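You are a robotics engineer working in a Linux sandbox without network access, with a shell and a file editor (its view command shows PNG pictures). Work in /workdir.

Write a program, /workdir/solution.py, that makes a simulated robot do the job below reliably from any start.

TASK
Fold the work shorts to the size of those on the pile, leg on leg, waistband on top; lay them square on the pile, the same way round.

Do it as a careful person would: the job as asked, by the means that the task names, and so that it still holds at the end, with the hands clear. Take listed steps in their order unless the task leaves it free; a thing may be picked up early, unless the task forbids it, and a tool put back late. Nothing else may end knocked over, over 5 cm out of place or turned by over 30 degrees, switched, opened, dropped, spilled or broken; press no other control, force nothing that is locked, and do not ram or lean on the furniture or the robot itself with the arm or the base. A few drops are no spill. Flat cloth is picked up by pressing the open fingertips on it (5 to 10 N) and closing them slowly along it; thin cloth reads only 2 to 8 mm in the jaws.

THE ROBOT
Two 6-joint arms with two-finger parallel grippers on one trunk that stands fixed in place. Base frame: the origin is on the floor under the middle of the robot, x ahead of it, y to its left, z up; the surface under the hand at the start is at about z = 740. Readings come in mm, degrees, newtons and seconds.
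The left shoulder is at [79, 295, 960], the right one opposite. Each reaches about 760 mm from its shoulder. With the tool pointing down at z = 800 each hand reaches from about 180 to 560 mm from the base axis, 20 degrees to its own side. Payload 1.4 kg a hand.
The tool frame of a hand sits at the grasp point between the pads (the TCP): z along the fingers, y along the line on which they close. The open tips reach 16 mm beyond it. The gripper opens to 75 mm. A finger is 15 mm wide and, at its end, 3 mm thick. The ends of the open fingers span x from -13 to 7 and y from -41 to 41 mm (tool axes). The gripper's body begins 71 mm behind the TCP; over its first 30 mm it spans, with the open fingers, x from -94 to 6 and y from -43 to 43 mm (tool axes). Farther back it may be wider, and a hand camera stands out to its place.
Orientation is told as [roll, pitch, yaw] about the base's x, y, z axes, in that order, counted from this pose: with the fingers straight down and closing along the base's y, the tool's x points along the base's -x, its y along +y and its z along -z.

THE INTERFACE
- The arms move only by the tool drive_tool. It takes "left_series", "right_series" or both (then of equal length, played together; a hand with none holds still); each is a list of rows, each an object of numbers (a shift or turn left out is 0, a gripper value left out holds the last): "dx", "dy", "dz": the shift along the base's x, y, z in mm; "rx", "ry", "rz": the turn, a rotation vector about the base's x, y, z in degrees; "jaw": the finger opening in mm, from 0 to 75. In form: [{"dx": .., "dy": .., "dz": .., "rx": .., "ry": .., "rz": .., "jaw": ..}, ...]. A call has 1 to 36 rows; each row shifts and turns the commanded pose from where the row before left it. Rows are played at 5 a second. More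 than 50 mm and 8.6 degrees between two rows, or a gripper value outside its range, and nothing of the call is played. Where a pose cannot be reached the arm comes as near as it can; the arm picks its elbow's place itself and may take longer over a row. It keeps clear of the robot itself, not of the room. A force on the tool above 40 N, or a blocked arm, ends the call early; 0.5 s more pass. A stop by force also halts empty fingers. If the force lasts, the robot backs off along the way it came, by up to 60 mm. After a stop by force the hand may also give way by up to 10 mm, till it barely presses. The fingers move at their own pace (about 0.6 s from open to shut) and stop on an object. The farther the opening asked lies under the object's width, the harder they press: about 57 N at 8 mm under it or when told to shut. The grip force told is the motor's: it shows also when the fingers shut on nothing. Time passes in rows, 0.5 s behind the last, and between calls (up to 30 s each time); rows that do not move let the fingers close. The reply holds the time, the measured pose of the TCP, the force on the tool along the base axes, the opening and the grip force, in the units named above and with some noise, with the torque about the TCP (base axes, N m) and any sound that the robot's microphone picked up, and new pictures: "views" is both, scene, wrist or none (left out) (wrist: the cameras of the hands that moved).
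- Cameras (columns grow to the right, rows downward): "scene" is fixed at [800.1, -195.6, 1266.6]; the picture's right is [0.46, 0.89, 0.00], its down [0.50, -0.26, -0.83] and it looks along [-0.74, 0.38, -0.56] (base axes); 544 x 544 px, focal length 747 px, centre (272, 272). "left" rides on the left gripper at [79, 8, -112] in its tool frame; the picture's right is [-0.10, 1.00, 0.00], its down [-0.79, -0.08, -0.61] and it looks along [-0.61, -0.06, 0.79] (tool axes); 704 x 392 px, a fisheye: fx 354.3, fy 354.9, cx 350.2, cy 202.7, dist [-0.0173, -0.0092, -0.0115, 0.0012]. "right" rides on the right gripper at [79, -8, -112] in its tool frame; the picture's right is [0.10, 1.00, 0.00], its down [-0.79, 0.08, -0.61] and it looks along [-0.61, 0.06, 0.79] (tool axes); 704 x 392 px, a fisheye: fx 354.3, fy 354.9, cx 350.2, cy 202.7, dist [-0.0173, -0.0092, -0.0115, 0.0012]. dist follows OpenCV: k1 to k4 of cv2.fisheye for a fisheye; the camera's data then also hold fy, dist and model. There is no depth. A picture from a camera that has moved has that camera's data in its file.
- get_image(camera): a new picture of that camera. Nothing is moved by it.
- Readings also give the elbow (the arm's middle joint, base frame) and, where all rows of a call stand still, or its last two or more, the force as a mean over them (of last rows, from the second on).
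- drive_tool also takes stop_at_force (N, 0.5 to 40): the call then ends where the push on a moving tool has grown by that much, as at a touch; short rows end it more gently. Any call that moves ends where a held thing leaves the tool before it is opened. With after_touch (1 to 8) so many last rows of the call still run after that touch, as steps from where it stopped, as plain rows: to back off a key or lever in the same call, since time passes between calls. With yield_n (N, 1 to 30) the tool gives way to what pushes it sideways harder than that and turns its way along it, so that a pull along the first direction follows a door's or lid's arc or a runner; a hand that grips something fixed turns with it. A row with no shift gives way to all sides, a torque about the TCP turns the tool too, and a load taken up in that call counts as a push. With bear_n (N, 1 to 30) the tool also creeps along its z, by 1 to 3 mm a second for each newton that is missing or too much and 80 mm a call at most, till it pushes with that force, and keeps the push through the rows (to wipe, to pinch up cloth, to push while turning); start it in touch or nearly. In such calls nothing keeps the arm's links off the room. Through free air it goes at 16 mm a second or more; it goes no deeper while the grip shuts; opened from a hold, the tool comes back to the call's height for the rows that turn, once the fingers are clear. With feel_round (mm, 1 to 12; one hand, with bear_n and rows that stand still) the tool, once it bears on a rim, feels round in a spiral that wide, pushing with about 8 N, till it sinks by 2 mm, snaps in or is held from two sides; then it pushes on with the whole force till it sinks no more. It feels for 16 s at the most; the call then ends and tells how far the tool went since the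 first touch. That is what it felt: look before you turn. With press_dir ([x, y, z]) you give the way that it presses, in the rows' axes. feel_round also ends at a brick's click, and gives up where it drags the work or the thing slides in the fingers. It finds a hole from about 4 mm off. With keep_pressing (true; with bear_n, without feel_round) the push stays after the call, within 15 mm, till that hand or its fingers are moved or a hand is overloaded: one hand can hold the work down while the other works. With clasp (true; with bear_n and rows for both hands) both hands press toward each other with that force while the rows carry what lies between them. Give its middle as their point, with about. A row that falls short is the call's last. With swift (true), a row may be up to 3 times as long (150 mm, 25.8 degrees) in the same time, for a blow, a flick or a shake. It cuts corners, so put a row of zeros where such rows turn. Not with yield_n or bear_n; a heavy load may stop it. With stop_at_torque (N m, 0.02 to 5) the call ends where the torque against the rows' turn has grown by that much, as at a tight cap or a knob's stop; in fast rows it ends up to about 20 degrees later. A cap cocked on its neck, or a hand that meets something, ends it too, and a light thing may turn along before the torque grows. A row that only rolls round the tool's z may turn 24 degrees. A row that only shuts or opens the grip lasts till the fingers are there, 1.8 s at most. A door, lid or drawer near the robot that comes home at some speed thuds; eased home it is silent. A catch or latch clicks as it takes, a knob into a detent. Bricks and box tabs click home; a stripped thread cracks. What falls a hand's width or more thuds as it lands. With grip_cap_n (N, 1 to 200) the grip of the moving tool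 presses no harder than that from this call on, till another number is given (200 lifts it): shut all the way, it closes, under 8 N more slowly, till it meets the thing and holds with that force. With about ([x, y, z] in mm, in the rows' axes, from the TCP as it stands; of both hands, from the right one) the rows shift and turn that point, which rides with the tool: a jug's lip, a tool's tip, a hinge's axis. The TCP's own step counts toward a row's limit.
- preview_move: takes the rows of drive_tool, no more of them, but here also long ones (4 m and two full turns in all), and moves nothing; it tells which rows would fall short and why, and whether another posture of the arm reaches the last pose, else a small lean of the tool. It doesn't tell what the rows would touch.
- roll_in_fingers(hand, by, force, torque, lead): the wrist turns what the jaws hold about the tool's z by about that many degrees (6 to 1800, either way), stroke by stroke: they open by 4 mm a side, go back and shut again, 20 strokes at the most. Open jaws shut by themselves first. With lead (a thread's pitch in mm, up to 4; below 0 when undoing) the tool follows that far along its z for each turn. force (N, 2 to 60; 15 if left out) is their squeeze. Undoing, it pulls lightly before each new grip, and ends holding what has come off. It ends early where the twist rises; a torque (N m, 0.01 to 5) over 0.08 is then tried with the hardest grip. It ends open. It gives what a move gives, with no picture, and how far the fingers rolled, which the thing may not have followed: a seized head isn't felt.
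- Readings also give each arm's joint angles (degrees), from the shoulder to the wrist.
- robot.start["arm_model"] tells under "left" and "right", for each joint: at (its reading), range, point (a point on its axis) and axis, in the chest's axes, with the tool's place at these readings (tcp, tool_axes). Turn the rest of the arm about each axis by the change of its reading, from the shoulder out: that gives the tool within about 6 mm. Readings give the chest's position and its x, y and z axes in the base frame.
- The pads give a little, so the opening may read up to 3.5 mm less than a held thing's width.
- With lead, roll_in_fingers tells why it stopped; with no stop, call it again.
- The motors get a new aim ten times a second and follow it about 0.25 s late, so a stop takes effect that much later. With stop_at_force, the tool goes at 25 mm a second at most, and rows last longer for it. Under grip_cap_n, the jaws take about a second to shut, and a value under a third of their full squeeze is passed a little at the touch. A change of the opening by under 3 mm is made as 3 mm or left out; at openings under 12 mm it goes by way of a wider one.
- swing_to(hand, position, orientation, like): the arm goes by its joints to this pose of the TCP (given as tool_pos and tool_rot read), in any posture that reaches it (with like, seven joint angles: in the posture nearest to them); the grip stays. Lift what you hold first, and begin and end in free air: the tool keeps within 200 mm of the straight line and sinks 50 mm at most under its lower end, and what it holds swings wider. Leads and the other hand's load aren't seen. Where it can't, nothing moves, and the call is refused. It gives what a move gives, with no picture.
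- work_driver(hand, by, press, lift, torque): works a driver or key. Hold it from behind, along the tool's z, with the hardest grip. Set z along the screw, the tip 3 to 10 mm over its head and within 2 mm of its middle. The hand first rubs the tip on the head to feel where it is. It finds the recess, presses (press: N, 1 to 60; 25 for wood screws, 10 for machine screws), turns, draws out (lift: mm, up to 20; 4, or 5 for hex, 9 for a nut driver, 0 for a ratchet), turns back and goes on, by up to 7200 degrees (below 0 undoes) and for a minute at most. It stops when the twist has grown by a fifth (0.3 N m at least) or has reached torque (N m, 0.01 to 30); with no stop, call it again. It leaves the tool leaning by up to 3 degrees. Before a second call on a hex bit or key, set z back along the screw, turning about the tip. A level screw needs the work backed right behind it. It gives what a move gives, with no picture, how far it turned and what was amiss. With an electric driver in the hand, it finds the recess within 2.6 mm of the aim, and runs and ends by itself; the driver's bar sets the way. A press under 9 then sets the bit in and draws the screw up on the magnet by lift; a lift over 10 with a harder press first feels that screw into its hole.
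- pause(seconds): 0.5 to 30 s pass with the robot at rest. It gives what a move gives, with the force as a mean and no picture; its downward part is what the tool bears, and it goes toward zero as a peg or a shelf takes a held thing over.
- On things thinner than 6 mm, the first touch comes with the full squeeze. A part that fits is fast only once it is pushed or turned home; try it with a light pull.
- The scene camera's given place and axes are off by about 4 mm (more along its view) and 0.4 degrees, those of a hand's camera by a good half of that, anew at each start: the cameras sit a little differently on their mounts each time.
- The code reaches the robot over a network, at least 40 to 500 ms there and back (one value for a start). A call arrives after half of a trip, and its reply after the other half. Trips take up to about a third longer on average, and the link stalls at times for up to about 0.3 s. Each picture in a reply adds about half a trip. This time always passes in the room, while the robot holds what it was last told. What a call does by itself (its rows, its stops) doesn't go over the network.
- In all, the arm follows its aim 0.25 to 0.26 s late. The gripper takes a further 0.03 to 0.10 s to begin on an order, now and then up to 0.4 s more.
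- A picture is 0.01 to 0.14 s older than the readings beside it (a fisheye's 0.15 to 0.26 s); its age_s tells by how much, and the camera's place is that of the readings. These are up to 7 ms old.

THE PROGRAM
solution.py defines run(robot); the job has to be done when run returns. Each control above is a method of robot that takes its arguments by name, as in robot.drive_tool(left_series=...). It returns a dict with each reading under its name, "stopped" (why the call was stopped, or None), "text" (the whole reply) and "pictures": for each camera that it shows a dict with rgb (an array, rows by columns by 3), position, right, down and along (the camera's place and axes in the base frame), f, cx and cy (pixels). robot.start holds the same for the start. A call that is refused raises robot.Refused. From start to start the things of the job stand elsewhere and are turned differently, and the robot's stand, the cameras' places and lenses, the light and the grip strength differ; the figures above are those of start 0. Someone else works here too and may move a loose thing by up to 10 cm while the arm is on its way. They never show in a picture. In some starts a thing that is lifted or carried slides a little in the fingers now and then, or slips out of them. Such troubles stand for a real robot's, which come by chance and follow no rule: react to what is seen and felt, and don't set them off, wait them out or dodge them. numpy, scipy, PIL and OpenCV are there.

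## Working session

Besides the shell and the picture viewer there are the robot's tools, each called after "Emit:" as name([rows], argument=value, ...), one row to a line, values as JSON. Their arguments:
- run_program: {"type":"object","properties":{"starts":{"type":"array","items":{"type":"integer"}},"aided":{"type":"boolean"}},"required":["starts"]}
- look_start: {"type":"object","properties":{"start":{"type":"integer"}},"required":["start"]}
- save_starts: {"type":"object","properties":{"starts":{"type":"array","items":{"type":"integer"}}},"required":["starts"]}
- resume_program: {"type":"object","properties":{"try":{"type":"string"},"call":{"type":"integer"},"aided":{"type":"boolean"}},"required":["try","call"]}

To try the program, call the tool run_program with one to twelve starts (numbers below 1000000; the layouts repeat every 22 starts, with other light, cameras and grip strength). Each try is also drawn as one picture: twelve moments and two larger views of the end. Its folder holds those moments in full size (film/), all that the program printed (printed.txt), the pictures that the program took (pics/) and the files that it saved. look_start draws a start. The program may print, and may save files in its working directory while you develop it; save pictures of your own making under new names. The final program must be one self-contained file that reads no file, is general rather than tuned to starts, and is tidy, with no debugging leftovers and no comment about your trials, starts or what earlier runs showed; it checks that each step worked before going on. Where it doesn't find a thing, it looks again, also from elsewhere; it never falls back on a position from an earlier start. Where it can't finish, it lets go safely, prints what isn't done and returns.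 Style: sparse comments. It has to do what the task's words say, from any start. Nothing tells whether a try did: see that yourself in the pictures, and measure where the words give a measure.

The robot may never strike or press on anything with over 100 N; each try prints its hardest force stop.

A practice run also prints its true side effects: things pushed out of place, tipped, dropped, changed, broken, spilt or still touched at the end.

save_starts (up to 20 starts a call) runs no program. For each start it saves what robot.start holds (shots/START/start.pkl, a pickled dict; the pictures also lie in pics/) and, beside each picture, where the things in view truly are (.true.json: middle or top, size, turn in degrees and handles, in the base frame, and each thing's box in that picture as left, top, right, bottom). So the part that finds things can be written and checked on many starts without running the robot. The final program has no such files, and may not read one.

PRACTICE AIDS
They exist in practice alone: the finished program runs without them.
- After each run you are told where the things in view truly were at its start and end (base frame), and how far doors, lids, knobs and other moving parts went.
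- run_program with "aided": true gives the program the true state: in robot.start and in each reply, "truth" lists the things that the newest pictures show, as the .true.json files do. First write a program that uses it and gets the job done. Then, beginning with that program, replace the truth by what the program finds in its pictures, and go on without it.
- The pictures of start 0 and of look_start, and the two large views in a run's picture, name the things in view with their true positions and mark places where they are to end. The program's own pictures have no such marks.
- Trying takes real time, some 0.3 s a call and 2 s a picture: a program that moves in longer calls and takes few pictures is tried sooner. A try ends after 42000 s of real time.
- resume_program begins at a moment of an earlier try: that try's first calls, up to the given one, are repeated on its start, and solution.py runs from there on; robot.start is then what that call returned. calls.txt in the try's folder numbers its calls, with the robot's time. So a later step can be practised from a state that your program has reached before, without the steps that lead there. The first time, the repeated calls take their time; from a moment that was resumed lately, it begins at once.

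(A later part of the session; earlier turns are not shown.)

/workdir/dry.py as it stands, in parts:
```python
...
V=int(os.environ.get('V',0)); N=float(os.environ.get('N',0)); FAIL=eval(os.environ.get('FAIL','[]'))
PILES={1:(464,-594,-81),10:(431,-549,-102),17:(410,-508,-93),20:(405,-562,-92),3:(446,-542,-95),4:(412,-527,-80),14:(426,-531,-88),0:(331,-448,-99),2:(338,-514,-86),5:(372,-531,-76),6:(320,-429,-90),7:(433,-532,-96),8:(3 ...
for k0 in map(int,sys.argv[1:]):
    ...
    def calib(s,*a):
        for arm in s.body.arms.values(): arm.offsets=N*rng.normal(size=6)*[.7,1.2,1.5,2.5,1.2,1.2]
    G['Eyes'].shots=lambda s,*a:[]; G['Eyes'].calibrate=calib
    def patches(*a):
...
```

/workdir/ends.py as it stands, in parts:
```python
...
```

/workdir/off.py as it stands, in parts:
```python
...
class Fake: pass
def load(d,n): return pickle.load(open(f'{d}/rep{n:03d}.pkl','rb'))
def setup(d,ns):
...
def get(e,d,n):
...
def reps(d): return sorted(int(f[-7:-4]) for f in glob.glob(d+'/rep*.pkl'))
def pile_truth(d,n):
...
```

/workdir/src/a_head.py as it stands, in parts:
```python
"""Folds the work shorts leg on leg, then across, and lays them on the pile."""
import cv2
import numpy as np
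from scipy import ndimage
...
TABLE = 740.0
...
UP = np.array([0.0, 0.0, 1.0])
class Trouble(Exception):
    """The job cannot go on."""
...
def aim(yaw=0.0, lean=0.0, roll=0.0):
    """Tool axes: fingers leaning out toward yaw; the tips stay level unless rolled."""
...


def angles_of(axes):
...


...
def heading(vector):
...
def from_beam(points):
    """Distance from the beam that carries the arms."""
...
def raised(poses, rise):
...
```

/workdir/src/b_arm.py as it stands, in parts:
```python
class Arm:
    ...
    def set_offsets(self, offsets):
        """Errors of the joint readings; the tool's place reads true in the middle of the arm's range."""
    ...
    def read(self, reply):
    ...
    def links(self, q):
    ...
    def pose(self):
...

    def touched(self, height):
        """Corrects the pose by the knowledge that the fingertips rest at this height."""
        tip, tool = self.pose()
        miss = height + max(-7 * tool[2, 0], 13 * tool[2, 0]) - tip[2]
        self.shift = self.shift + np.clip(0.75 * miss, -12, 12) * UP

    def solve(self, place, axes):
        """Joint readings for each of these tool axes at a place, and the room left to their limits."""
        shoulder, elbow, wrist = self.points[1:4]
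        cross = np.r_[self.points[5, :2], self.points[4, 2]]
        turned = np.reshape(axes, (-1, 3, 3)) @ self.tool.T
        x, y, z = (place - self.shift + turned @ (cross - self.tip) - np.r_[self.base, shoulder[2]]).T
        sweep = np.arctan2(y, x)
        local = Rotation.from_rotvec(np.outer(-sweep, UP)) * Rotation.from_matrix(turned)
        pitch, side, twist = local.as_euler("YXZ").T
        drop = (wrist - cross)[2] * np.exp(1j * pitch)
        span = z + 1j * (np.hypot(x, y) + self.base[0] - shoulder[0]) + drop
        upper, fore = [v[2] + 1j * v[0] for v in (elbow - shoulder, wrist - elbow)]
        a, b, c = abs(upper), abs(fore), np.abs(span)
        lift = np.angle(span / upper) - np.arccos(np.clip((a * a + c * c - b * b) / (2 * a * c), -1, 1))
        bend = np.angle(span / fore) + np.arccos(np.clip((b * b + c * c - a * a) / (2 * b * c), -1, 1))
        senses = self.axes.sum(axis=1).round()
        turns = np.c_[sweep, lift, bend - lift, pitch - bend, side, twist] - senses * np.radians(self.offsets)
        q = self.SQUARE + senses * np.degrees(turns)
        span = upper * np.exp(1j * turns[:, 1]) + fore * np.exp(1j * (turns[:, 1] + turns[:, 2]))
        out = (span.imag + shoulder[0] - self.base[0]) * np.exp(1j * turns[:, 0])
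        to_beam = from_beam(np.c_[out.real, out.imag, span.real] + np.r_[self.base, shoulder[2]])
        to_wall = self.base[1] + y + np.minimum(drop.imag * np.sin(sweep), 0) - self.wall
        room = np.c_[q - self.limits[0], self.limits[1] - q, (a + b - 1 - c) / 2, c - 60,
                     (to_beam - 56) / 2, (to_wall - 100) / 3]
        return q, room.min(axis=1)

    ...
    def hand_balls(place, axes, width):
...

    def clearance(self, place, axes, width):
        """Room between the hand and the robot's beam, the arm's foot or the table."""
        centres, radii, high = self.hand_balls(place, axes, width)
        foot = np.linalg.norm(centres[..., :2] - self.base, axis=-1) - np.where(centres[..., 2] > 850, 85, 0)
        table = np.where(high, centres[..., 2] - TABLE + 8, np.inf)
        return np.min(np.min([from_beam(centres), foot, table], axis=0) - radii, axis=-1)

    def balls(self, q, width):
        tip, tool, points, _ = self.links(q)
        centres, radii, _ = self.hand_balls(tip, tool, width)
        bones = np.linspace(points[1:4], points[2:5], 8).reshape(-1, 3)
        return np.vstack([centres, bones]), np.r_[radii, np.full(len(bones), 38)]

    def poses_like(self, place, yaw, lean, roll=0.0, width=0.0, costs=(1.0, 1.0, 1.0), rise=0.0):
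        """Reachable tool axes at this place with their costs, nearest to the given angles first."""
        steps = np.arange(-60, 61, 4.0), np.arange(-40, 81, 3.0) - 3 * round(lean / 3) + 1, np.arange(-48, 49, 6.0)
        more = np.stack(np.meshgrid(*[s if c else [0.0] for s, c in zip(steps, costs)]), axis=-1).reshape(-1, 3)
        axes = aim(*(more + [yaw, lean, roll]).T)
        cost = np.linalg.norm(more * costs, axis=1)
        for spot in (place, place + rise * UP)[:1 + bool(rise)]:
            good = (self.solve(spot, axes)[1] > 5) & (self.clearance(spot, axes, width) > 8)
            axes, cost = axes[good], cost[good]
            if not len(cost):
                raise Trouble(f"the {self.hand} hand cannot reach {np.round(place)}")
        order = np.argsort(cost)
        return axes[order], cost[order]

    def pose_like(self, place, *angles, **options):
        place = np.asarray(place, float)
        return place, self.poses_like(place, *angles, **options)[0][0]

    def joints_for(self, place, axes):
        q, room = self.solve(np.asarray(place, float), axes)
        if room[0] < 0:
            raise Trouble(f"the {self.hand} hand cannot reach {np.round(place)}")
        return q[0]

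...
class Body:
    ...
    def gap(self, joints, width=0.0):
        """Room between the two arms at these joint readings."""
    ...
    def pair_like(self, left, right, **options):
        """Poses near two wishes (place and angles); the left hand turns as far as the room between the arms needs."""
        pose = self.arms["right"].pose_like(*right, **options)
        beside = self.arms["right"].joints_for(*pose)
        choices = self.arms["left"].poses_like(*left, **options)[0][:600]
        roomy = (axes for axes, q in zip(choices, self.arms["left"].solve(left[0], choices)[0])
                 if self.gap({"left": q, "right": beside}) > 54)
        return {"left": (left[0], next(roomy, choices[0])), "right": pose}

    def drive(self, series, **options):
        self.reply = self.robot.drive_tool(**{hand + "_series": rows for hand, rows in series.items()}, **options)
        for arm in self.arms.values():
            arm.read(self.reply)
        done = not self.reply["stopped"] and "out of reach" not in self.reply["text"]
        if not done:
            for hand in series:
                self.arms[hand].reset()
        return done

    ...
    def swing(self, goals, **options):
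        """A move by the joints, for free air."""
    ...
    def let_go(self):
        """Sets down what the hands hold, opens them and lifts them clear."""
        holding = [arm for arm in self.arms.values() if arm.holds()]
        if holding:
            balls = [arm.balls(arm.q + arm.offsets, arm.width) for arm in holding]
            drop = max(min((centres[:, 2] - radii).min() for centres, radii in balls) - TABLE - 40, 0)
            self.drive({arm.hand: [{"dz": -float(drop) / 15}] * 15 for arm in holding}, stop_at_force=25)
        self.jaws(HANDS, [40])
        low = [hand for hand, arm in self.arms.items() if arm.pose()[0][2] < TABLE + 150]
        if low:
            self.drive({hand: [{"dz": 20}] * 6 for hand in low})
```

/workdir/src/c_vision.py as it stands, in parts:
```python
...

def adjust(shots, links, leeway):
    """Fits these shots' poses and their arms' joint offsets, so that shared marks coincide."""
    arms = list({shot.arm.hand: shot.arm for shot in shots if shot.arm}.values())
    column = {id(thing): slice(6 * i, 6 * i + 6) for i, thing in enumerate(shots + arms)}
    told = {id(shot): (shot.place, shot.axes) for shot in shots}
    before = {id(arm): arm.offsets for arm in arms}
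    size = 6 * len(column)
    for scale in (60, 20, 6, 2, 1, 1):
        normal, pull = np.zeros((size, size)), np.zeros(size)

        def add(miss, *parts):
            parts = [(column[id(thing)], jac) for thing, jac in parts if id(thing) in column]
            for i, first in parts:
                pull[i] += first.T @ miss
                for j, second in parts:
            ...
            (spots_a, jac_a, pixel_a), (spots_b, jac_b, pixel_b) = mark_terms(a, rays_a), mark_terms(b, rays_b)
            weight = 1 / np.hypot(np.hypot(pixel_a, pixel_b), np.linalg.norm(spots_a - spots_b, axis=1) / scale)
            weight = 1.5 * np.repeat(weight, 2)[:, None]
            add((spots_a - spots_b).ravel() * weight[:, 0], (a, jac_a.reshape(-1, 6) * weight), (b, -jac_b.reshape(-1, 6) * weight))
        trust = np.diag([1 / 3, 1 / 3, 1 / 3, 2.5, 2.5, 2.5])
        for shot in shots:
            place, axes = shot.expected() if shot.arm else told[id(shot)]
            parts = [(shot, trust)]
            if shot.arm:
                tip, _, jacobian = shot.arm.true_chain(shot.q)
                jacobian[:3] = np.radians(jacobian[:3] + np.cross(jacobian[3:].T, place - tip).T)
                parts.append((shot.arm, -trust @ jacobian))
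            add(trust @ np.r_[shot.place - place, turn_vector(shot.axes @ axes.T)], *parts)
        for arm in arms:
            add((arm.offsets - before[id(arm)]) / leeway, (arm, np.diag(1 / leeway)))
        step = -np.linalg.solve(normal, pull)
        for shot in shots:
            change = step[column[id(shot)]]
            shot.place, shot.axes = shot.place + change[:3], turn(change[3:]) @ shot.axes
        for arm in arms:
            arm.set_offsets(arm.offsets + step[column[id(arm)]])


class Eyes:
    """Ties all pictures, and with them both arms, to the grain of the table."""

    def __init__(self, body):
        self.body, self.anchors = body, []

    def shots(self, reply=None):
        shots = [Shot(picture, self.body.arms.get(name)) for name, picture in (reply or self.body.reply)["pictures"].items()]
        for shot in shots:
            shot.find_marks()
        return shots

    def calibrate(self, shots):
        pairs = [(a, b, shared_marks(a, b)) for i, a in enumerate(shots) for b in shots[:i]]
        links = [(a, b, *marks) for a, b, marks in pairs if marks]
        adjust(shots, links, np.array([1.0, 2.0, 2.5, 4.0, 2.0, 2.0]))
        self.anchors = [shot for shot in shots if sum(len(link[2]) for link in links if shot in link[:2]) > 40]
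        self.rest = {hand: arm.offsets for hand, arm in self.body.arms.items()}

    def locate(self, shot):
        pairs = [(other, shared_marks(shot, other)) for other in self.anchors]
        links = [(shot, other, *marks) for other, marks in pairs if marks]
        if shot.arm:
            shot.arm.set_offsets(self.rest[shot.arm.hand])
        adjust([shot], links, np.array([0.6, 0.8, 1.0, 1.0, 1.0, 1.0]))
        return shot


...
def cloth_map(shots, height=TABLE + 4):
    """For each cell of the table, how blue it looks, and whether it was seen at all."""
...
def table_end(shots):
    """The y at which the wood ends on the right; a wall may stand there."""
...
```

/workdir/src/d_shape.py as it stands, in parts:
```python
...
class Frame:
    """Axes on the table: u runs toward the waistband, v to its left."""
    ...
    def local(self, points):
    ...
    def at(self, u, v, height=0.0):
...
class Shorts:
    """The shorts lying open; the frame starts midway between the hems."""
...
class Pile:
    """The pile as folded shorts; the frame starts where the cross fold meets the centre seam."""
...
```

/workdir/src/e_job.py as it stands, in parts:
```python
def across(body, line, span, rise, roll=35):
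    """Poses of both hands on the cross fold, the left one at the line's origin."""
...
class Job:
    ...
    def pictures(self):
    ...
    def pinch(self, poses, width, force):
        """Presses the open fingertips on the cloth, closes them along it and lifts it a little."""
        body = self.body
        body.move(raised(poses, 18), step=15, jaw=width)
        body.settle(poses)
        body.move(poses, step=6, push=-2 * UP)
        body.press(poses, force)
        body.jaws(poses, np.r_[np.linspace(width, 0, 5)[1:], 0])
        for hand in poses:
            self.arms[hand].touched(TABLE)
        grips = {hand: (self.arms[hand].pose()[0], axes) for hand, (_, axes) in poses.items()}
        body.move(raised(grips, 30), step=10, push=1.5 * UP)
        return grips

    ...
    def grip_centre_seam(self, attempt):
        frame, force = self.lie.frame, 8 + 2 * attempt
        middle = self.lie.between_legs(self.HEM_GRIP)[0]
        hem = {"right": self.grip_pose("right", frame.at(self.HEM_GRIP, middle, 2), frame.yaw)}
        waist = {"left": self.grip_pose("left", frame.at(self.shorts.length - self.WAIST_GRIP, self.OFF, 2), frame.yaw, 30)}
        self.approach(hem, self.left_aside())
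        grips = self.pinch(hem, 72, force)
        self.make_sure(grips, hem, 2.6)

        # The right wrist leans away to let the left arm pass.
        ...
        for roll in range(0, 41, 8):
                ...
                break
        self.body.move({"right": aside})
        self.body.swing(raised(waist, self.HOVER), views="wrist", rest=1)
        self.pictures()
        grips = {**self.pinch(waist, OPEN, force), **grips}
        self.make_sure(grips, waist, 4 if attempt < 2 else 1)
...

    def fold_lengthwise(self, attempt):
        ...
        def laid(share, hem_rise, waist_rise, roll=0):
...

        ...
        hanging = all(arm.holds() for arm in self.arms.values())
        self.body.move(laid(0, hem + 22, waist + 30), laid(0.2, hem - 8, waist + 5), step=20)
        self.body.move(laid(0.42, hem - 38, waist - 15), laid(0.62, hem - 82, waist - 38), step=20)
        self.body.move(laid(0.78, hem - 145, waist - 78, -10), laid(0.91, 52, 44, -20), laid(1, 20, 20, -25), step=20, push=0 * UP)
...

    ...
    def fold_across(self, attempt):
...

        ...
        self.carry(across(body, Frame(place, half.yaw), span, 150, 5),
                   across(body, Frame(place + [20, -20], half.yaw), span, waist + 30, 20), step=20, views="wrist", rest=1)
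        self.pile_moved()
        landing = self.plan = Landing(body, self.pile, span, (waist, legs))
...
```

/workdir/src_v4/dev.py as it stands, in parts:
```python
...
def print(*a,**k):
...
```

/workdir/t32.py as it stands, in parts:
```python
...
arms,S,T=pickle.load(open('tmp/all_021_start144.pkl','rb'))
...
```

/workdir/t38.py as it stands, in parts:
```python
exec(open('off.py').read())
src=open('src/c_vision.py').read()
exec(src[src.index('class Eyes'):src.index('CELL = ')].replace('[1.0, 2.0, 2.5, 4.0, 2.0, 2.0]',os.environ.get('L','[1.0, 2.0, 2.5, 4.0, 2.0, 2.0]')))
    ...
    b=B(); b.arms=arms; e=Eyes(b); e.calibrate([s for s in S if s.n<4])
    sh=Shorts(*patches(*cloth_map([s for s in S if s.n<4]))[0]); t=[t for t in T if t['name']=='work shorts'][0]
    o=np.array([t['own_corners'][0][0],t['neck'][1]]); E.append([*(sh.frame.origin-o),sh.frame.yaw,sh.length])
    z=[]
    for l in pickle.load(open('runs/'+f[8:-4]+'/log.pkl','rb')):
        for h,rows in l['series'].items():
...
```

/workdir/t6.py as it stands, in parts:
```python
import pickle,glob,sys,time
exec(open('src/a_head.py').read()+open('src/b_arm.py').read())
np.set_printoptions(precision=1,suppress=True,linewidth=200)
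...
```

```bash
cd /workdir && python3 - <<'E'
def sub(a,b):
    global s
    assert a in s,a; s=s.replace(a,b,1)
def cut(a,b,new=''):
    global s
    i=s.index(a); j=s.index(b,i); s=s[:i]+new+s[j:]
B='src/b_arm.py'; s=open(B).read()
cut('    def touched(','    def solve(')
cut('    def clearance(','    def balls(','''    def clearance(self, place, axes, width, table=TABLE):
        """Room between the hand and the robot's beam, the arm's foot or the table."""
        centres, radii, high = self.hand_balls(place, axes, width)
        foot = np.linalg.norm(centres[..., :2] - self.base, axis=-1) - np.where(centres[..., 2] > 850, 85, 0)
        below = np.where(high, centres[..., 2] - table + 8, np.inf)
        return np.min(np.min([from_beam(centres), foot, below], axis=0) - radii, axis=-1)

''')
cut('    def poses_like(','    def joints_for(','''    def poses_like(self, place, yaw, lean, roll=0.0, width=0.0, costs=(1.0, 1.0, 1.0), rise=0.0):
        """Reachable tool axes at this place with their joint readings, nearest to the given angles first."""
        steps = np.arange(-60, 61, 4.0), np.arange(-39, 82, 3.0) - 3 * round(lean / 3), np.arange(-48, 49, 6.0)
        more = np.stack(np.meshgrid(*[s if c else [0.0] for s, c in zip(steps, costs)]), axis=-1).reshape(-1, 3)
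        axes = aim(*(more[np.argsort(np.linalg.norm(more * costs, axis=1))] + [yaw, lean, roll]).T)
        good = True
        for spot in (place + rise * UP, place)[not rise:]:
            joints, room = self.solve(spot, axes)
            good &= (room > 5) & (self.clearance(spot, axes, width) > 8)
        for tool, q in zip(axes[good], joints[good]):
            # The robot keeps clear of itself by its readings, not by the true pose.
            if self.clearance(*self.links(q)[:2], width, table=0) > 4:
                yield tool, q

    def pose_like(self, place, *angles, **options):
        place = np.asarray(place, float)
        for axes, _ in self.poses_like(place, *angles, **options):
            return place, axes
        raise Trouble(f"the {self.hand} hand cannot reach {np.round(place)}")

''')
cut('        choices = self.arms["left"].poses_like','    def drive(','''        for axes, q in islice(self.arms["left"].poses_like(*left, **options), 600):
            if self.gap({"left": q, "right": beside}) > 54:
                return {"left": (left[0], axes), "right": pose}
        return {"left": self.arms["left"].pose_like(*left, **options), "right": pose}

''')
sub("arm.balls(arm.q + arm.offsets, arm.width)","arm.hand_balls(*arm.pose(), arm.width)")
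sub("for centres, radii in balls)","for centres, radii, _ in balls)")
open(B,'w').write(s)
B='src/a_head.py'; s=open(B).read()
sub("import cv2\n","from itertools import islice\n\nimport cv2\n")
open(B,'w').write(s)
B='src/c_vision.py'; s=open(B).read()
sub('def adjust(shots, links, leeway):','def adjust(shots, links, arms=()):')
sub("and their arms' joint","and these arms' joint")
cut('    arms = list({shot.arm.hand','    column =')
sub("enumerate(shots + arms)","enumerate([*shots, *arms])")
sub("    before = {id(arm): arm.offsets for arm in arms}\n","    leeway = np.array([0.7, 0.6, 2.0, 5.0, 2.0, 3.0])\n")
sub("(arm.offsets - before[id(arm)]) / leeway","arm.offsets / leeway")
sub("np.array([1.0, 2.0, 2.5, 4.0, 2.0, 2.0])","self.body.arms.values()")
cut("        self.rest = ","\n    def locate")
cut("        if shot.arm:\n            shot.arm.set_offsets","        return shot\n","        adjust([shot], links)\n")
open(B,'w').write(s)
B='src/e_job.py'; s=open(B).read()
sub('''        self.body.swing(raised(waist, self.HOVER), views="wrist", rest=1)
        self.pictures()
''','''        self.body.swing(raised(waist, self.HOVER))
''')
open(B,'w').write(s)
s=open('dry.py').read()
sub("arm.offsets=N*rng.normal(size=6)*[.7,1.2,1.5,2.5,1.2,1.2]","arm.set_offsets(N*rng.normal(size=6)*[.4,.3,1,4,2,3.5])")
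s=s.replace("*[6,3]","*[2,2]").replace("10:(431,-549,-102)","10:(422,-550,-102)")
open('dry.py','w').write(s)
E
cat > t28.py <<'E'
exec(open('off.py').read())
for d in sys.argv[1:]:
    b,e,S=setup(d,range(4)); PP=patches(*cloth_map(S)); sh=Shorts(*PP[0])
    R=reps(d); two=[n for n in R if n>36 and 'left' not in load(d,n)['pictures']]
    P=[e.locate(x) for n in two[-4:-2] for x in get(e,d,n) if x.arm]
    p=Pile(sh,P,PP[1][0].mean(axis=0)); Q=pile_truth(d,two[-4])
    c=[e.locate(x) for x in get(e,d,R[-3]) if x.arm and x.arm.hand=='right']
    q=Pile(sh,c,p.centre+[70,70],p)
    print(d,'origin',Q.local(p.frame.origin),'centre',Q.local(p.centre),round(p.frame.yaw-Q.yaw,1),round(p.length),round(p.height),round(p.share,2),'again',q.centre-p.centre,round(q.frame.yaw-p.frame.yaw,1),q.found,'wall',table_end(S)-sh.frame.origin[1]+765)
E
(python3 t28.py runs/021_* > tmp/d1.txt & N=1 python3 dry.py 0 1 3 5 9 10 12 14 15 19 > tmp/d2.txt; wait); cat tmp/d1.txt tmp/d2.txt;  grep -B1 -A3 "^#4[4-9]\|^#5[0-3]" runs/021_start133/out.txt | grep -E "^#|T \[" | cut -c1-150 | uniq
```

```text
runs/021_start132 origin [ 3.5 10.1] centre [ 136.2 -152.3] -1.6 274 762 0.99 again [ 0.4 -2.8] 0.1 True wall 5.804504619770341
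runs/021_start133 origin [3.3 6.2] centre [ 138.8 -154.7] -1.0 276 761 0.98 again [-2.4 -3.6] 0.2 False wall 1.0356545117017504
runs/021_start135 origin [6.6 9.6] centre [ 138.6 -152.2] -1.6 273 760 0.98 again [-0.  -2.8] 0.5 False wall 7.01221434530089
runs/021_start137 origin [0.2 7.2] centre [ 133.9 -155.3] -1.4 276 764 0.99 again [ 0.6 -3.3] 0.1 True wall -1.0861789097318706
runs/021_start141 origin [ 6.3 11. ] centre [ 138.4 -151.4] -1.7 274 762 0.98 again [-0.4 -3.2] 0.5 False wall 5.996145782148915
runs/021_start142 origin [ 3.6 11.7] centre [ 136.3 -151.9] -1.7 275 762 0.93 again [ 1.4 -3.2] 0.2 True wall 3.0606745788813896
runs/021_start144 origin [9.8 4.9] centre [ 147.9 -155. ] -0.1 277 762 0.99 again [ 2.1 -2.1] -1.1 False wall 6.029209873290597
runs/021_start146 origin [5.3 6.5] centre [ 139.4 -156.9] -1.4 276 761 0.96 again [ 0.  -2.3] 0.2 True wall 1.0639403749028133
runs/021_start147 origin [3.9 9.1] centre [ 137.2 -153.6] -1.7 276 761 0.96 again [ 0.6 -3. ] -0.2 True wall 3.7720373310047535
runs/021_start148 origin [4.  6.2] centre [ 138.7 -155.7] -1.2 276 765 0.92 again [ 3.2 -3.7] 0.0 True wall 0.7623183150494697
runs/021_start149 origin [3.9 8.2] centre [ 137.2 -154.7] -1.6 276 760 0.99 again [ 0.1 -2.8] 0.1 True wall 1.8500204610791116
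runs/021_start150 origin [5.5 8.1] centre [ 138.7 -154. ] -1.5 275 762 0.98 again [ 1.1 -3.1] 0.4 True wall 0.01715649136713182
   T [[161, 292, 722], [161, -186, 719], [643, -142, 745], [639, 246, 751]] neck [664  55 742] top 793.0 open 0.9
#44 t 115.8 real 617 rows 3 gap 72 
   T [[161, 292, 722], [161, -186, 719], [643, -142, 745], [639, 246, 751]] neck [664  55 742] top 793.0 open 0.9
#45 t 124.0 real 705 rows 5 gap 71 
   T [[170, 302, 739], [169, -192, 739], [656, -109, 746], [654, 216, 750]] neck [662  53 772] top 793.0 open 0.85
#46 t 125.5 real 723 rows 4 gap 79 
   T [[170, 302, 739], [169, -192, 739], [656, -107, 745], [654, 215, 751]] neck [660  54 787] top 794.0 open 0.85
#47 t 131.7 real 800 rows 25 gap 135 
   T [[317, -322, 773], [307, -343, 781], [649, -85, 812], [625, -51, 804]] neck [655 -46 987] top 1057.0 open 0.14
#48 t 134.2 real 824 rows 7 gap 135 
   T [[280, -275, 741], [269, -292, 744], [635, -21, 758], [604, 25, 756]] neck [648  12 941] top 1010.0 open 0.15
#49 t 137.3 real 851 rows 10 gap 78 
   T [[241, -193, 742], [228, -202, 755], [653, 45, 742], [598, 105, 744]] neck [623 157 879] top 940.0 open 0.32
#50 t 140.9 real 887 rows 12 gap 89 
   T [[272, -143, 742], [263, -151, 756], [660, 143, 743], [605, 185, 741]] neck [591 297 776] top 794.0 open 0.47
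#51 t 142.4 real 903 rows 2 gap 89 
   T [[272, -143, 742], [263, -150, 755], [662, 138, 743], [604, 184, 741]] neck [589 308 760] top 769.0 open 0.49
#52 t 144.7 real 923 rows 6 gap 83 
   T [[272, -143, 742], [263, -150, 755], [662, 138, 743], [604, 184, 741]] neck [588 310 748] top 763.0 open 0.49
#53 t 147.8 real 926 rows 11 gap 241 
   T [[272, -143, 742], [263, -150, 755], [662, 138, 743], [604, 184, 741]] neck [588 310 748] top 763.0 open 0.49Traceback (most recent call last):
  File "/workdir/dry.py", line 58, in <module>
    try: job.run()
         ~~~~~~~^^
  File "<string>", line 800, in run
  File "<string>", line 809, in persist
  File "<string>", line 1025, in fold_lengthwise
  File "<string>", line 996, in close_legs
  File "<string>", line 934, in pinch
AttributeError: 'Arm' object has no attribute 'touched'
```

```bash
cd /workdir && python3 - <<'E'
B='src/e_job.py'; s=open(B).read()
s=s.replace('''        for hand in poses:
            self.arms[hand].touched(TABLE)
''','')
open(B,'w').write(s)
E
cat > t39.py <<'E'
exec(open('off.py').read())
for d in sys.argv[1:]:
    L=pickle.load(open(d+'/log.pkl','rb'))
    ks=[i for i,l in enumerate(L) if len(l['series'])==2 and [r.get('jaw') for r in l['series']['left']]==[25,50]]
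    if not ks: continue
    r=Fake(); r.start=load(d,0); b=Body(r); out=[]
    for l in L[ks[0]-int(os.environ.get('K',4)):ks[0]]:
        for a in b.arms.values(): a.read(l)
        p,q=b.arms['left'].reading[0],b.arms['right'].reading[0]; F=Frame(p[:2],heading(p-q))
        t=[t for t in l['truth'] if t['name']=='work shorts'][0]; c=np.array(t['own_corners'])
        out.append(f"{int(p[2])} "+' '.join(str(np.int32(np.r_[F.local(x),x[2]-740])).replace('  ',' ') for x in c[2:]))
    print(d[5:],l['left_width'],' | '.join(out))
E
python3 t39.py runs/02[01]_*; ls runs/021_start133/film; python3 ends.py 21 half:380:-220
```

```text
020_start110 6.5 964 [ 0 -19 74] [-11 13 59] | 899 [ -6 -25  6] [-18 -7  1] | 852 [ -1 -115  16] [ -13 -103  4] | 750 [ 24 -155  19] [ 10 -156  6]
020_start111 6.4 974 [ 6 -13 74] [ 2 26 64] | 914 [ 0 -28 14] [-3 0 2] | 857 [  5 -111  18] [  2 -103  4] | 758 [ 24 -158  25] [ 19 -160  7]
020_start113 6.5 970 [ 1 -7 61] [-7 22 53] | 931 [ 4 -10 21] [-4 13 14] | 865 [ 3 -98 16] [ -6 -87  3] | 760 [ 25 -162  19] [ 14 -157  4]
020_start115 7.9 984 [ 16 -17 70] [ 1 19 54] | 930 [ 6 -26 18] [-11  3  2] | 868 [ 17 -92 10] [ 0 -93  3] | 764 [ 36 -157  13] [ 20 -162  3]
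020_start116 7.7 970 [ 0 -10 74] [-6 31 66] | 922 [ -4 -41 27] [ -9 -11 16] | 852 [ -3 -115  16] [ -7 -102  4] | 757 [ 21 -161  24] [ 15 -159  6]
020_start117 4.9 985 [ 1 -4 53] [-3 28 50] | 946 [ 2 -17 16] [ 0 12 12] | 872 [  6 -108  15] [ 3 -91  4] | 773 [ 25 -166  22] [ 20 -156  6]
020_start119 6.3 987 [ 7 -11 72] [ 0 42 60] | 935 [ 2 -36 24] [-4 0 3] | 867 [ 0 -98 21] [ -2 -100  3] | 768 [ 18 -159  22] [ 16 -165  4]
020_start124 6.7 965 [ 4 -20 69] [-9 18 53] | 918 [ -1 -39 23] [-18 -12  5] | 851 [  2 -100  11] [ -12 -102  3] | 753 [ 28 -160  13] [ 13 -165  3]
020_start127 7.5 965 [ -4 -19 72] [-12 17 60] | 907 [-12 -31 12] [-18 -5  1] | 858 [  0 -109  15] [ -6 -98  3] | 752 [ 21 -157  26] [ 13 -158  7]
020_start129 6.6 978 [ -1 -19 71] [-11 21 58] | 904 [-18 -27  1] [-24 12  1] | 859 [ -2 -107  11] [-22 -99  2] | 759 [ 15 -160  15] [ -2 -160  3]
020_start130 8.1 985 [ 15 -10 65] [ 8 30 56] | 935 [ 10 -27 18] [4 2 8] | 868 [ 10 -108  16] [ 4 -93  5] | 767 [ 26 -162  25] [ 21 -162  7]
021_start132 8.2 964 [ -5 -12 69] [-14 19 60] | 894 [-18 -34  1] [-27 -9  1] | 855 [ -2 -108  18] [-12 -95  5] | 751 [ 22 -158  24] [ 10 -155  7]
021_start133 7.8 973 [ -6 -11 72] [-9 30 64] | 922 [-11 -11 18] [-15 43 16] | 859 [ -9 -111  2] [-28 -32  4] | 755 [ 12 -156  3] [-17 -94  1]
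021_start135 7.4 974 [13 -8 71] [ 0 22 55] | 930 [ 12 -20 29] [ 0 3 11] | 861 [  9 -101  17] [ -1 -95  4] | 760 [ 32 -158  20] [ 19 -159  5]
021_start137 4.8 982 [ 14 -26 69] [11 34 63] | 929 [ 11 -35 16] [3 6 7] | 868 [ 12 -95 19] [ 13 -86  2] | 766 [ 32 -152  20] [ 30 -144  3]
021_start141 5.0 982 [ 7 -4 72] [-5 29 49] | 925 [ -1 -23 16] [-17 -21  1] | 865 [ 5 -95 13] [ -10 -104  6] | 765 [ 22 -157  17] [  9 -168  7]
021_start142 8.7 987 [ 1 -15 77] [-8 25 70] | 924 [ -6 -23 13] [-16  8  7] | 861 [  1 -109  19] [-10 -98  4] | 764 [ 20 -164  23] [  8 -161  5]
021_start144 5.0 939 [ 31 -32 37] [21 4 22] | 863 [ 32 -101  19] [ 26 -94  3] | 764 [ 52 -154  21] [ 44 -153  5] | 758 [ 50 -154  21] [ 42 -152  5]
021_start146 6.0 971 [ 3 -44 78] [ 3 10 59] | 899 [-10 -70 12] [-15 -39  1] | 857 [ 3 -99 18] [ 2 -98  2] | 754 [ 24 -158  19] [ 22 -160  2]
021_start147 5.2 984 [ 13 -16 78] [ 2 19 59] | 911 [ -3 -27  6] [-16 -16  1] | 863 [ 10 -96 17] [ -4 -96  5] | 765 [ 27 -151  19] [ 14 -157  7]
021_start148 4.7 978 [-10 -13 60] [-17 18 56] | 929 [ -9 -12 11] [-19 22  9] | 860 [ -9 -113  13] [-22 -94  2] | 764 [ 14 -170  17] [  0 -159  3]
021_start149 7.6 964 [ -8 -10 67] [-17 22 58] | 910 [-10 -22 10] [-18  5  2] | 856 [ -3 -108  17] [-11 -98  3] | 748 [ 23 -160  21] [ 13 -156  5]
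021_start150 6.7 996 [ 5 -13 81] [-15 28 51] | 947 [ 4 -7 36] [-14 31  8] | 870 [ 5 -98 16] [-18 -98  7] | 775 [ 19 -152  22] [  0 -171  9]
00_0s.png
01_23s.png
02_41s.png
03_59s.png
04_71s.png
05_90s.png
06_110s.png
07_141s.png
08_162s.png
09_183s.png
10_233s.png
11_248s.png
```

View /workdir/tmp/a.png

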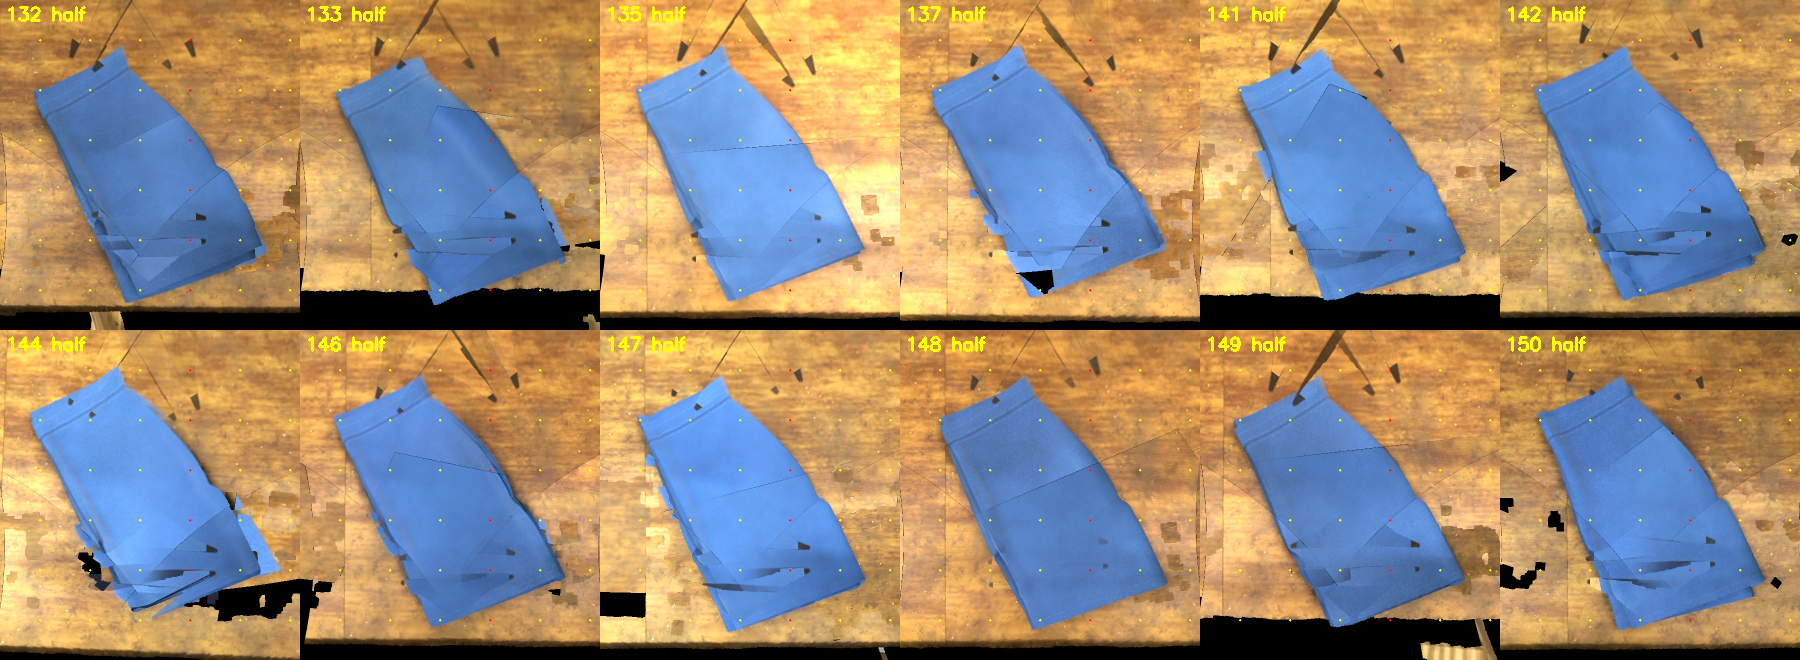

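```bash
cd /workdir && cat > t40.py <<'E'
exec(open('off.py').read())
def arms_of(d):
    f='tmp/off_'+d[5:]+'.pkl'
    if not os.path.exists(f): pickle.dump({h:a.offsets for h,a in setup(d,range(4))[0].arms.items()},open(f,'wb'))
    r=Fake(); r.start=load(d,0); b=Body(r)
    for h,o in pickle.load(open(f,'rb')).items(): b.arms[h].set_offsets(o)
    return b.arms
def cloth(l): return [t for t in l['truth'] if t['name']=='work shorts'][0]
def jawrows(l,h): return [r.get('jaw') for r in l['series'].get(h,[])]
if __name__=='__main__':
  for d in sys.argv[1:]:
    L=pickle.load(open(d+'/log.pkl','rb')); A=arms_of(d)
    ks=[i for i,l in enumerate(L) if jawrows(l,'left')==[25,50]]
    if not ks: continue
    k=[i for i,l in enumerate(L[:ks[0]]) if jawrows(l,'right')[-2:]==[0,0]][-1]
    w=[i for i,l in enumerate(L[:ks[0]]) if jawrows(l,'left')[-2:]==[0,0]][-1]
    a=A['right']; a.read(L[k-1]); p0,R0=a.pose(); a.read(L[k]); p1=a.pose()[0]
    c0,c1=np.array(cloth(L[k-1])['own_corners']),np.array(cloth(L[k])['own_corners'])
    b=A['left']; b.read(L[w]); c2=np.array(cloth(L[w])['own_corners'])
    e=np.array(cloth(L[ks[0]+1])['own_corners']); F=Frame(e[1,:2],20.7)
    print(d[5:],'before',np.array([c0[:2,1].mean()-p0[1],c0[0,1]-c0[1,1]]),'roll',angles_of(R0)[2].round(1),'after',np.array([c1[:2,1].mean()-p1[1],c1[0,1]-c1[1,1]]),L[k]['right_width'],'-> hem',F.local(e[0]),'| waist',(c2[2:,1].mean()-b.pose()[0][1]).round(),F.local(e[3])-F.local(e[2]))
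E
(python3 t40.py runs/020_* > tmp/d1.txt & python3 t40.py runs/021_* > tmp/d2.txt; wait); cat tmp/d1.txt tmp/d2.txt
```

```text
020_start110 before [ -2.4 565. ] roll 0.9 after [ -2.9 488. ] 4.3 -> hem [-11.4  15. ] | waist 5.0 [-13.7  -2.3]
020_start111 before [ -7.7 571. ] roll 1.2 after [ -6.7 492. ] 3.6 -> hem [-11.4  15. ] | waist 10.0 [-4.1  0.5]
020_start113 before [ -3.7 571. ] roll 1.0 after [ -2.8 490. ] 3.6 -> hem [-2.2  8.3] | waist 4.0 [-11.5   6.5]
020_start115 before [ -2.4 569. ] roll 0.5 after [ -2.8 488. ] 3.6 -> hem [12.4  1.7] | waist 6.0 [-16.6  -4.4]
020_start116 before [ -1.6 570. ] roll 0.3 after [ -2.2 488. ] 4.5 -> hem [-10.5  14.7] | waist 1.0 [-7.1  3.8]
020_start117 before [ -0.9 569. ] roll 0.4 after [  0.2 489. ] 4.9 -> hem [-2.7 12.8] | waist 3.0 [-6.5 11. ]
020_start119 before [ -7.1 583. ] roll 0.8 after [ -2. 493.] 3.2 -> hem [-5.6 10.7] | waist 10.0 [-0.5 -4.1]
020_start124 before [ -0.1 572. ] roll 1.1 after [ -0.3 490. ] 4.8 -> hem [-7.4  6. ] | waist 6.0 [-14.2  -6.4]
020_start127 before [-11.9 569. ] roll 1.2 after [-11.9 489. ] 3.4 -> hem [-4.2  5.9] | waist -0.0 [-8.5  0. ]
020_start129 before [ -2.2 566. ] roll 0.9 after [ -2. 487.] 4.0 -> hem [-6.9 10.1] | waist 7.0 [-19.3  -0.2]
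020_start130 before [-11.1 573. ] roll 1.0 after [ -8.2 488. ] 4.4 -> hem [-6.2 12. ] | waist 5.0 [-6.5  2.5]
021_start132 before [ -6.6 572. ] roll 0.8 after [ -5.7 489. ] 3.7 -> hem [-18.8  21. ] | waist 3.0 [-11.9   2.4]
021_start133 before [ -3.4 582. ] roll 0.7 after [ -1.8 494. ] 4.3 -> hem [10.9  3.4] | waist 5.0 [-38.   63.5]
021_start135 before [ -3.4 572. ] roll 0.5 after [ -2.5 491. ] 3.7 -> hem [-4.9 12.5] | waist 6.0 [-12.1  -0.8]
021_start137 before [ -3.6 563. ] roll 0.7 after [ -5.4 492. ] 3.6 -> hem [4.2 2.7] | waist 2.0 [-1.3  8. ]
021_start141 before [ -9.8 582. ] roll 1.5 after [ -6.3 495. ] 3.6 -> hem [-12.   16.3] | waist 14.0 [-12.8 -11.2]
021_start142 before [-10.4 563. ] roll 1.3 after [-10.7 469. ] 7.0 -> hem [-19.4  30.8] | waist 6.0 [-12.9   2.7]
021_start144 before [ -1.7 530. ] roll -0.7 after [ -2. 497.] 3.6 -> hem [-11.7   8.7] | waist 3.0 [-7.8  1.9]
021_start146 before [ -6.9 572. ] roll 1.0 after [ -4.5 491. ] 6.0 -> hem [-9.5  8.9] | waist 5.0 [-2.  -2.5]
021_start147 before [ -6.6 565. ] roll 1.1 after [ -4.4 486. ] 3.6 -> hem [-7.7 13.6] | waist 9.0 [-12.9  -5.8]
021_start148 before [ -5.3 568. ] roll 0.6 after [ -4.4 487. ] 3.7 -> hem [1.9 7.8] | waist 1.0 [-16.   11.4]
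021_start149 before [ -5.4 584. ] roll 1.1 after [ -6.4 494. ] 3.5 -> hem [-3.8  6.8] | waist 2.0 [-10.6   3. ]
021_start150 before [ -5.9 554. ] roll 0.9 after [ -8. 477.] 3.8 -> hem [-20.3  31.2] | waist 17.0 [-20.2 -13.8]
```

```bash
cd /workdir && python3 - <<'E'
def sub(a,b):
    global s
    assert a in s,a; s=s.replace(a,b,1)
B='src/e_job.py'; s=open(B).read()
sub("frame.at(self.HEM_GRIP, middle, 2)","frame.at(self.HEM_GRIP, middle + self.OFF, 2)")
sub("laid(0, hem + 22, waist + 30), laid(0.2, hem - 8, waist + 5)","laid(0.03, hem + 35, waist + 45), laid(0.2, hem + 4, waist + 17)")
sub("laid(0.42, hem - 38, waist - 15), laid(0.62, hem - 82, waist - 38)","laid(0.42, hem - 32, waist - 10), laid(0.62, hem - 80, waist - 37)")
sub('''                   across(body, Frame(place + [20, -20], half.yaw), span, waist + 30, 20), step=20, views="wrist", rest=1)''','''                   across(body, Frame(place + [20, -20], half.yaw), span, waist + 30, 20),
                   across(body, Frame(place + [130, -170], half.yaw), span, waist + 30, 20), step=20, views="wrist", rest=1)''')
open(B,'w').write(s)
E
(N=1 python3 dry.py 0 1 3 5 9 10 12 > tmp/d1.txt & N=1 python3 dry.py 14 15 19 25 36 32 7 > tmp/d2.txt; wait); cat tmp/d1.txt tmp/d2.txt; sed -i "s/^after('pile_moved'.*//" exp.py; cat >> exp.py <<'E'
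_pi=Pile.__init__
def pi(s,*a):
    _pi(s,*a)
    if len(a)>3: print('AGAIN',s.found,s.centre-a[3].centre,getattr(s,'share',0),getattr(s,'cover',0))
Pile.__init__=pi
E
sh mk.sh
```

```text
START 0 [190.  80.] (331, -448, -99) draw 60 [41. 44.] slew 14 
START 1 [241. -68.] (464, -594, -81) draw 150 [102. 110.] slew 32 
START 3 [194. -25.] (446, -542, -95) draw 60 [41. 44.] slew 42 
START 5 [188. -23.] (372, -531, -76) draw 60 [41. 44.] slew 6  gap (47, 'release:1095/fold_across:1083')
START 9 [238. -70.] (437, -601, -93) draw 90 [36. 90.] slew 40 
START 10 [188. -21.] (422, -550, -102) draw 60 [37. 47.] slew 48 
START 12 [190.  82.] (361, -455, -94) draw 0 [0. 0.] slew 14 
START 14 [191. -22.] (426, -531, -88) draw 0 [0. 0.] slew 30 
START 15 [187. -22.] (315, -536, -96) draw 60 [41. 44.] slew 24 
START 19 [189. -18.] (350, -551, -106) draw 0 [0. 0.] slew 42 
START 25 [191. -20.] (446, -542, -95) draw 60 [41. 44.] slew 42 
START 36 [188. -21.] (426, -531, -88) draw 0 [0. 0.] slew 30 
START 32 [192. -18.] (422, -550, -102) draw 60 [41. 44.] slew 50 
START 7 [190. -19.] (433, -532, -96) draw 0 [0. 0.] slew 38 
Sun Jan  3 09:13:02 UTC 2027
```

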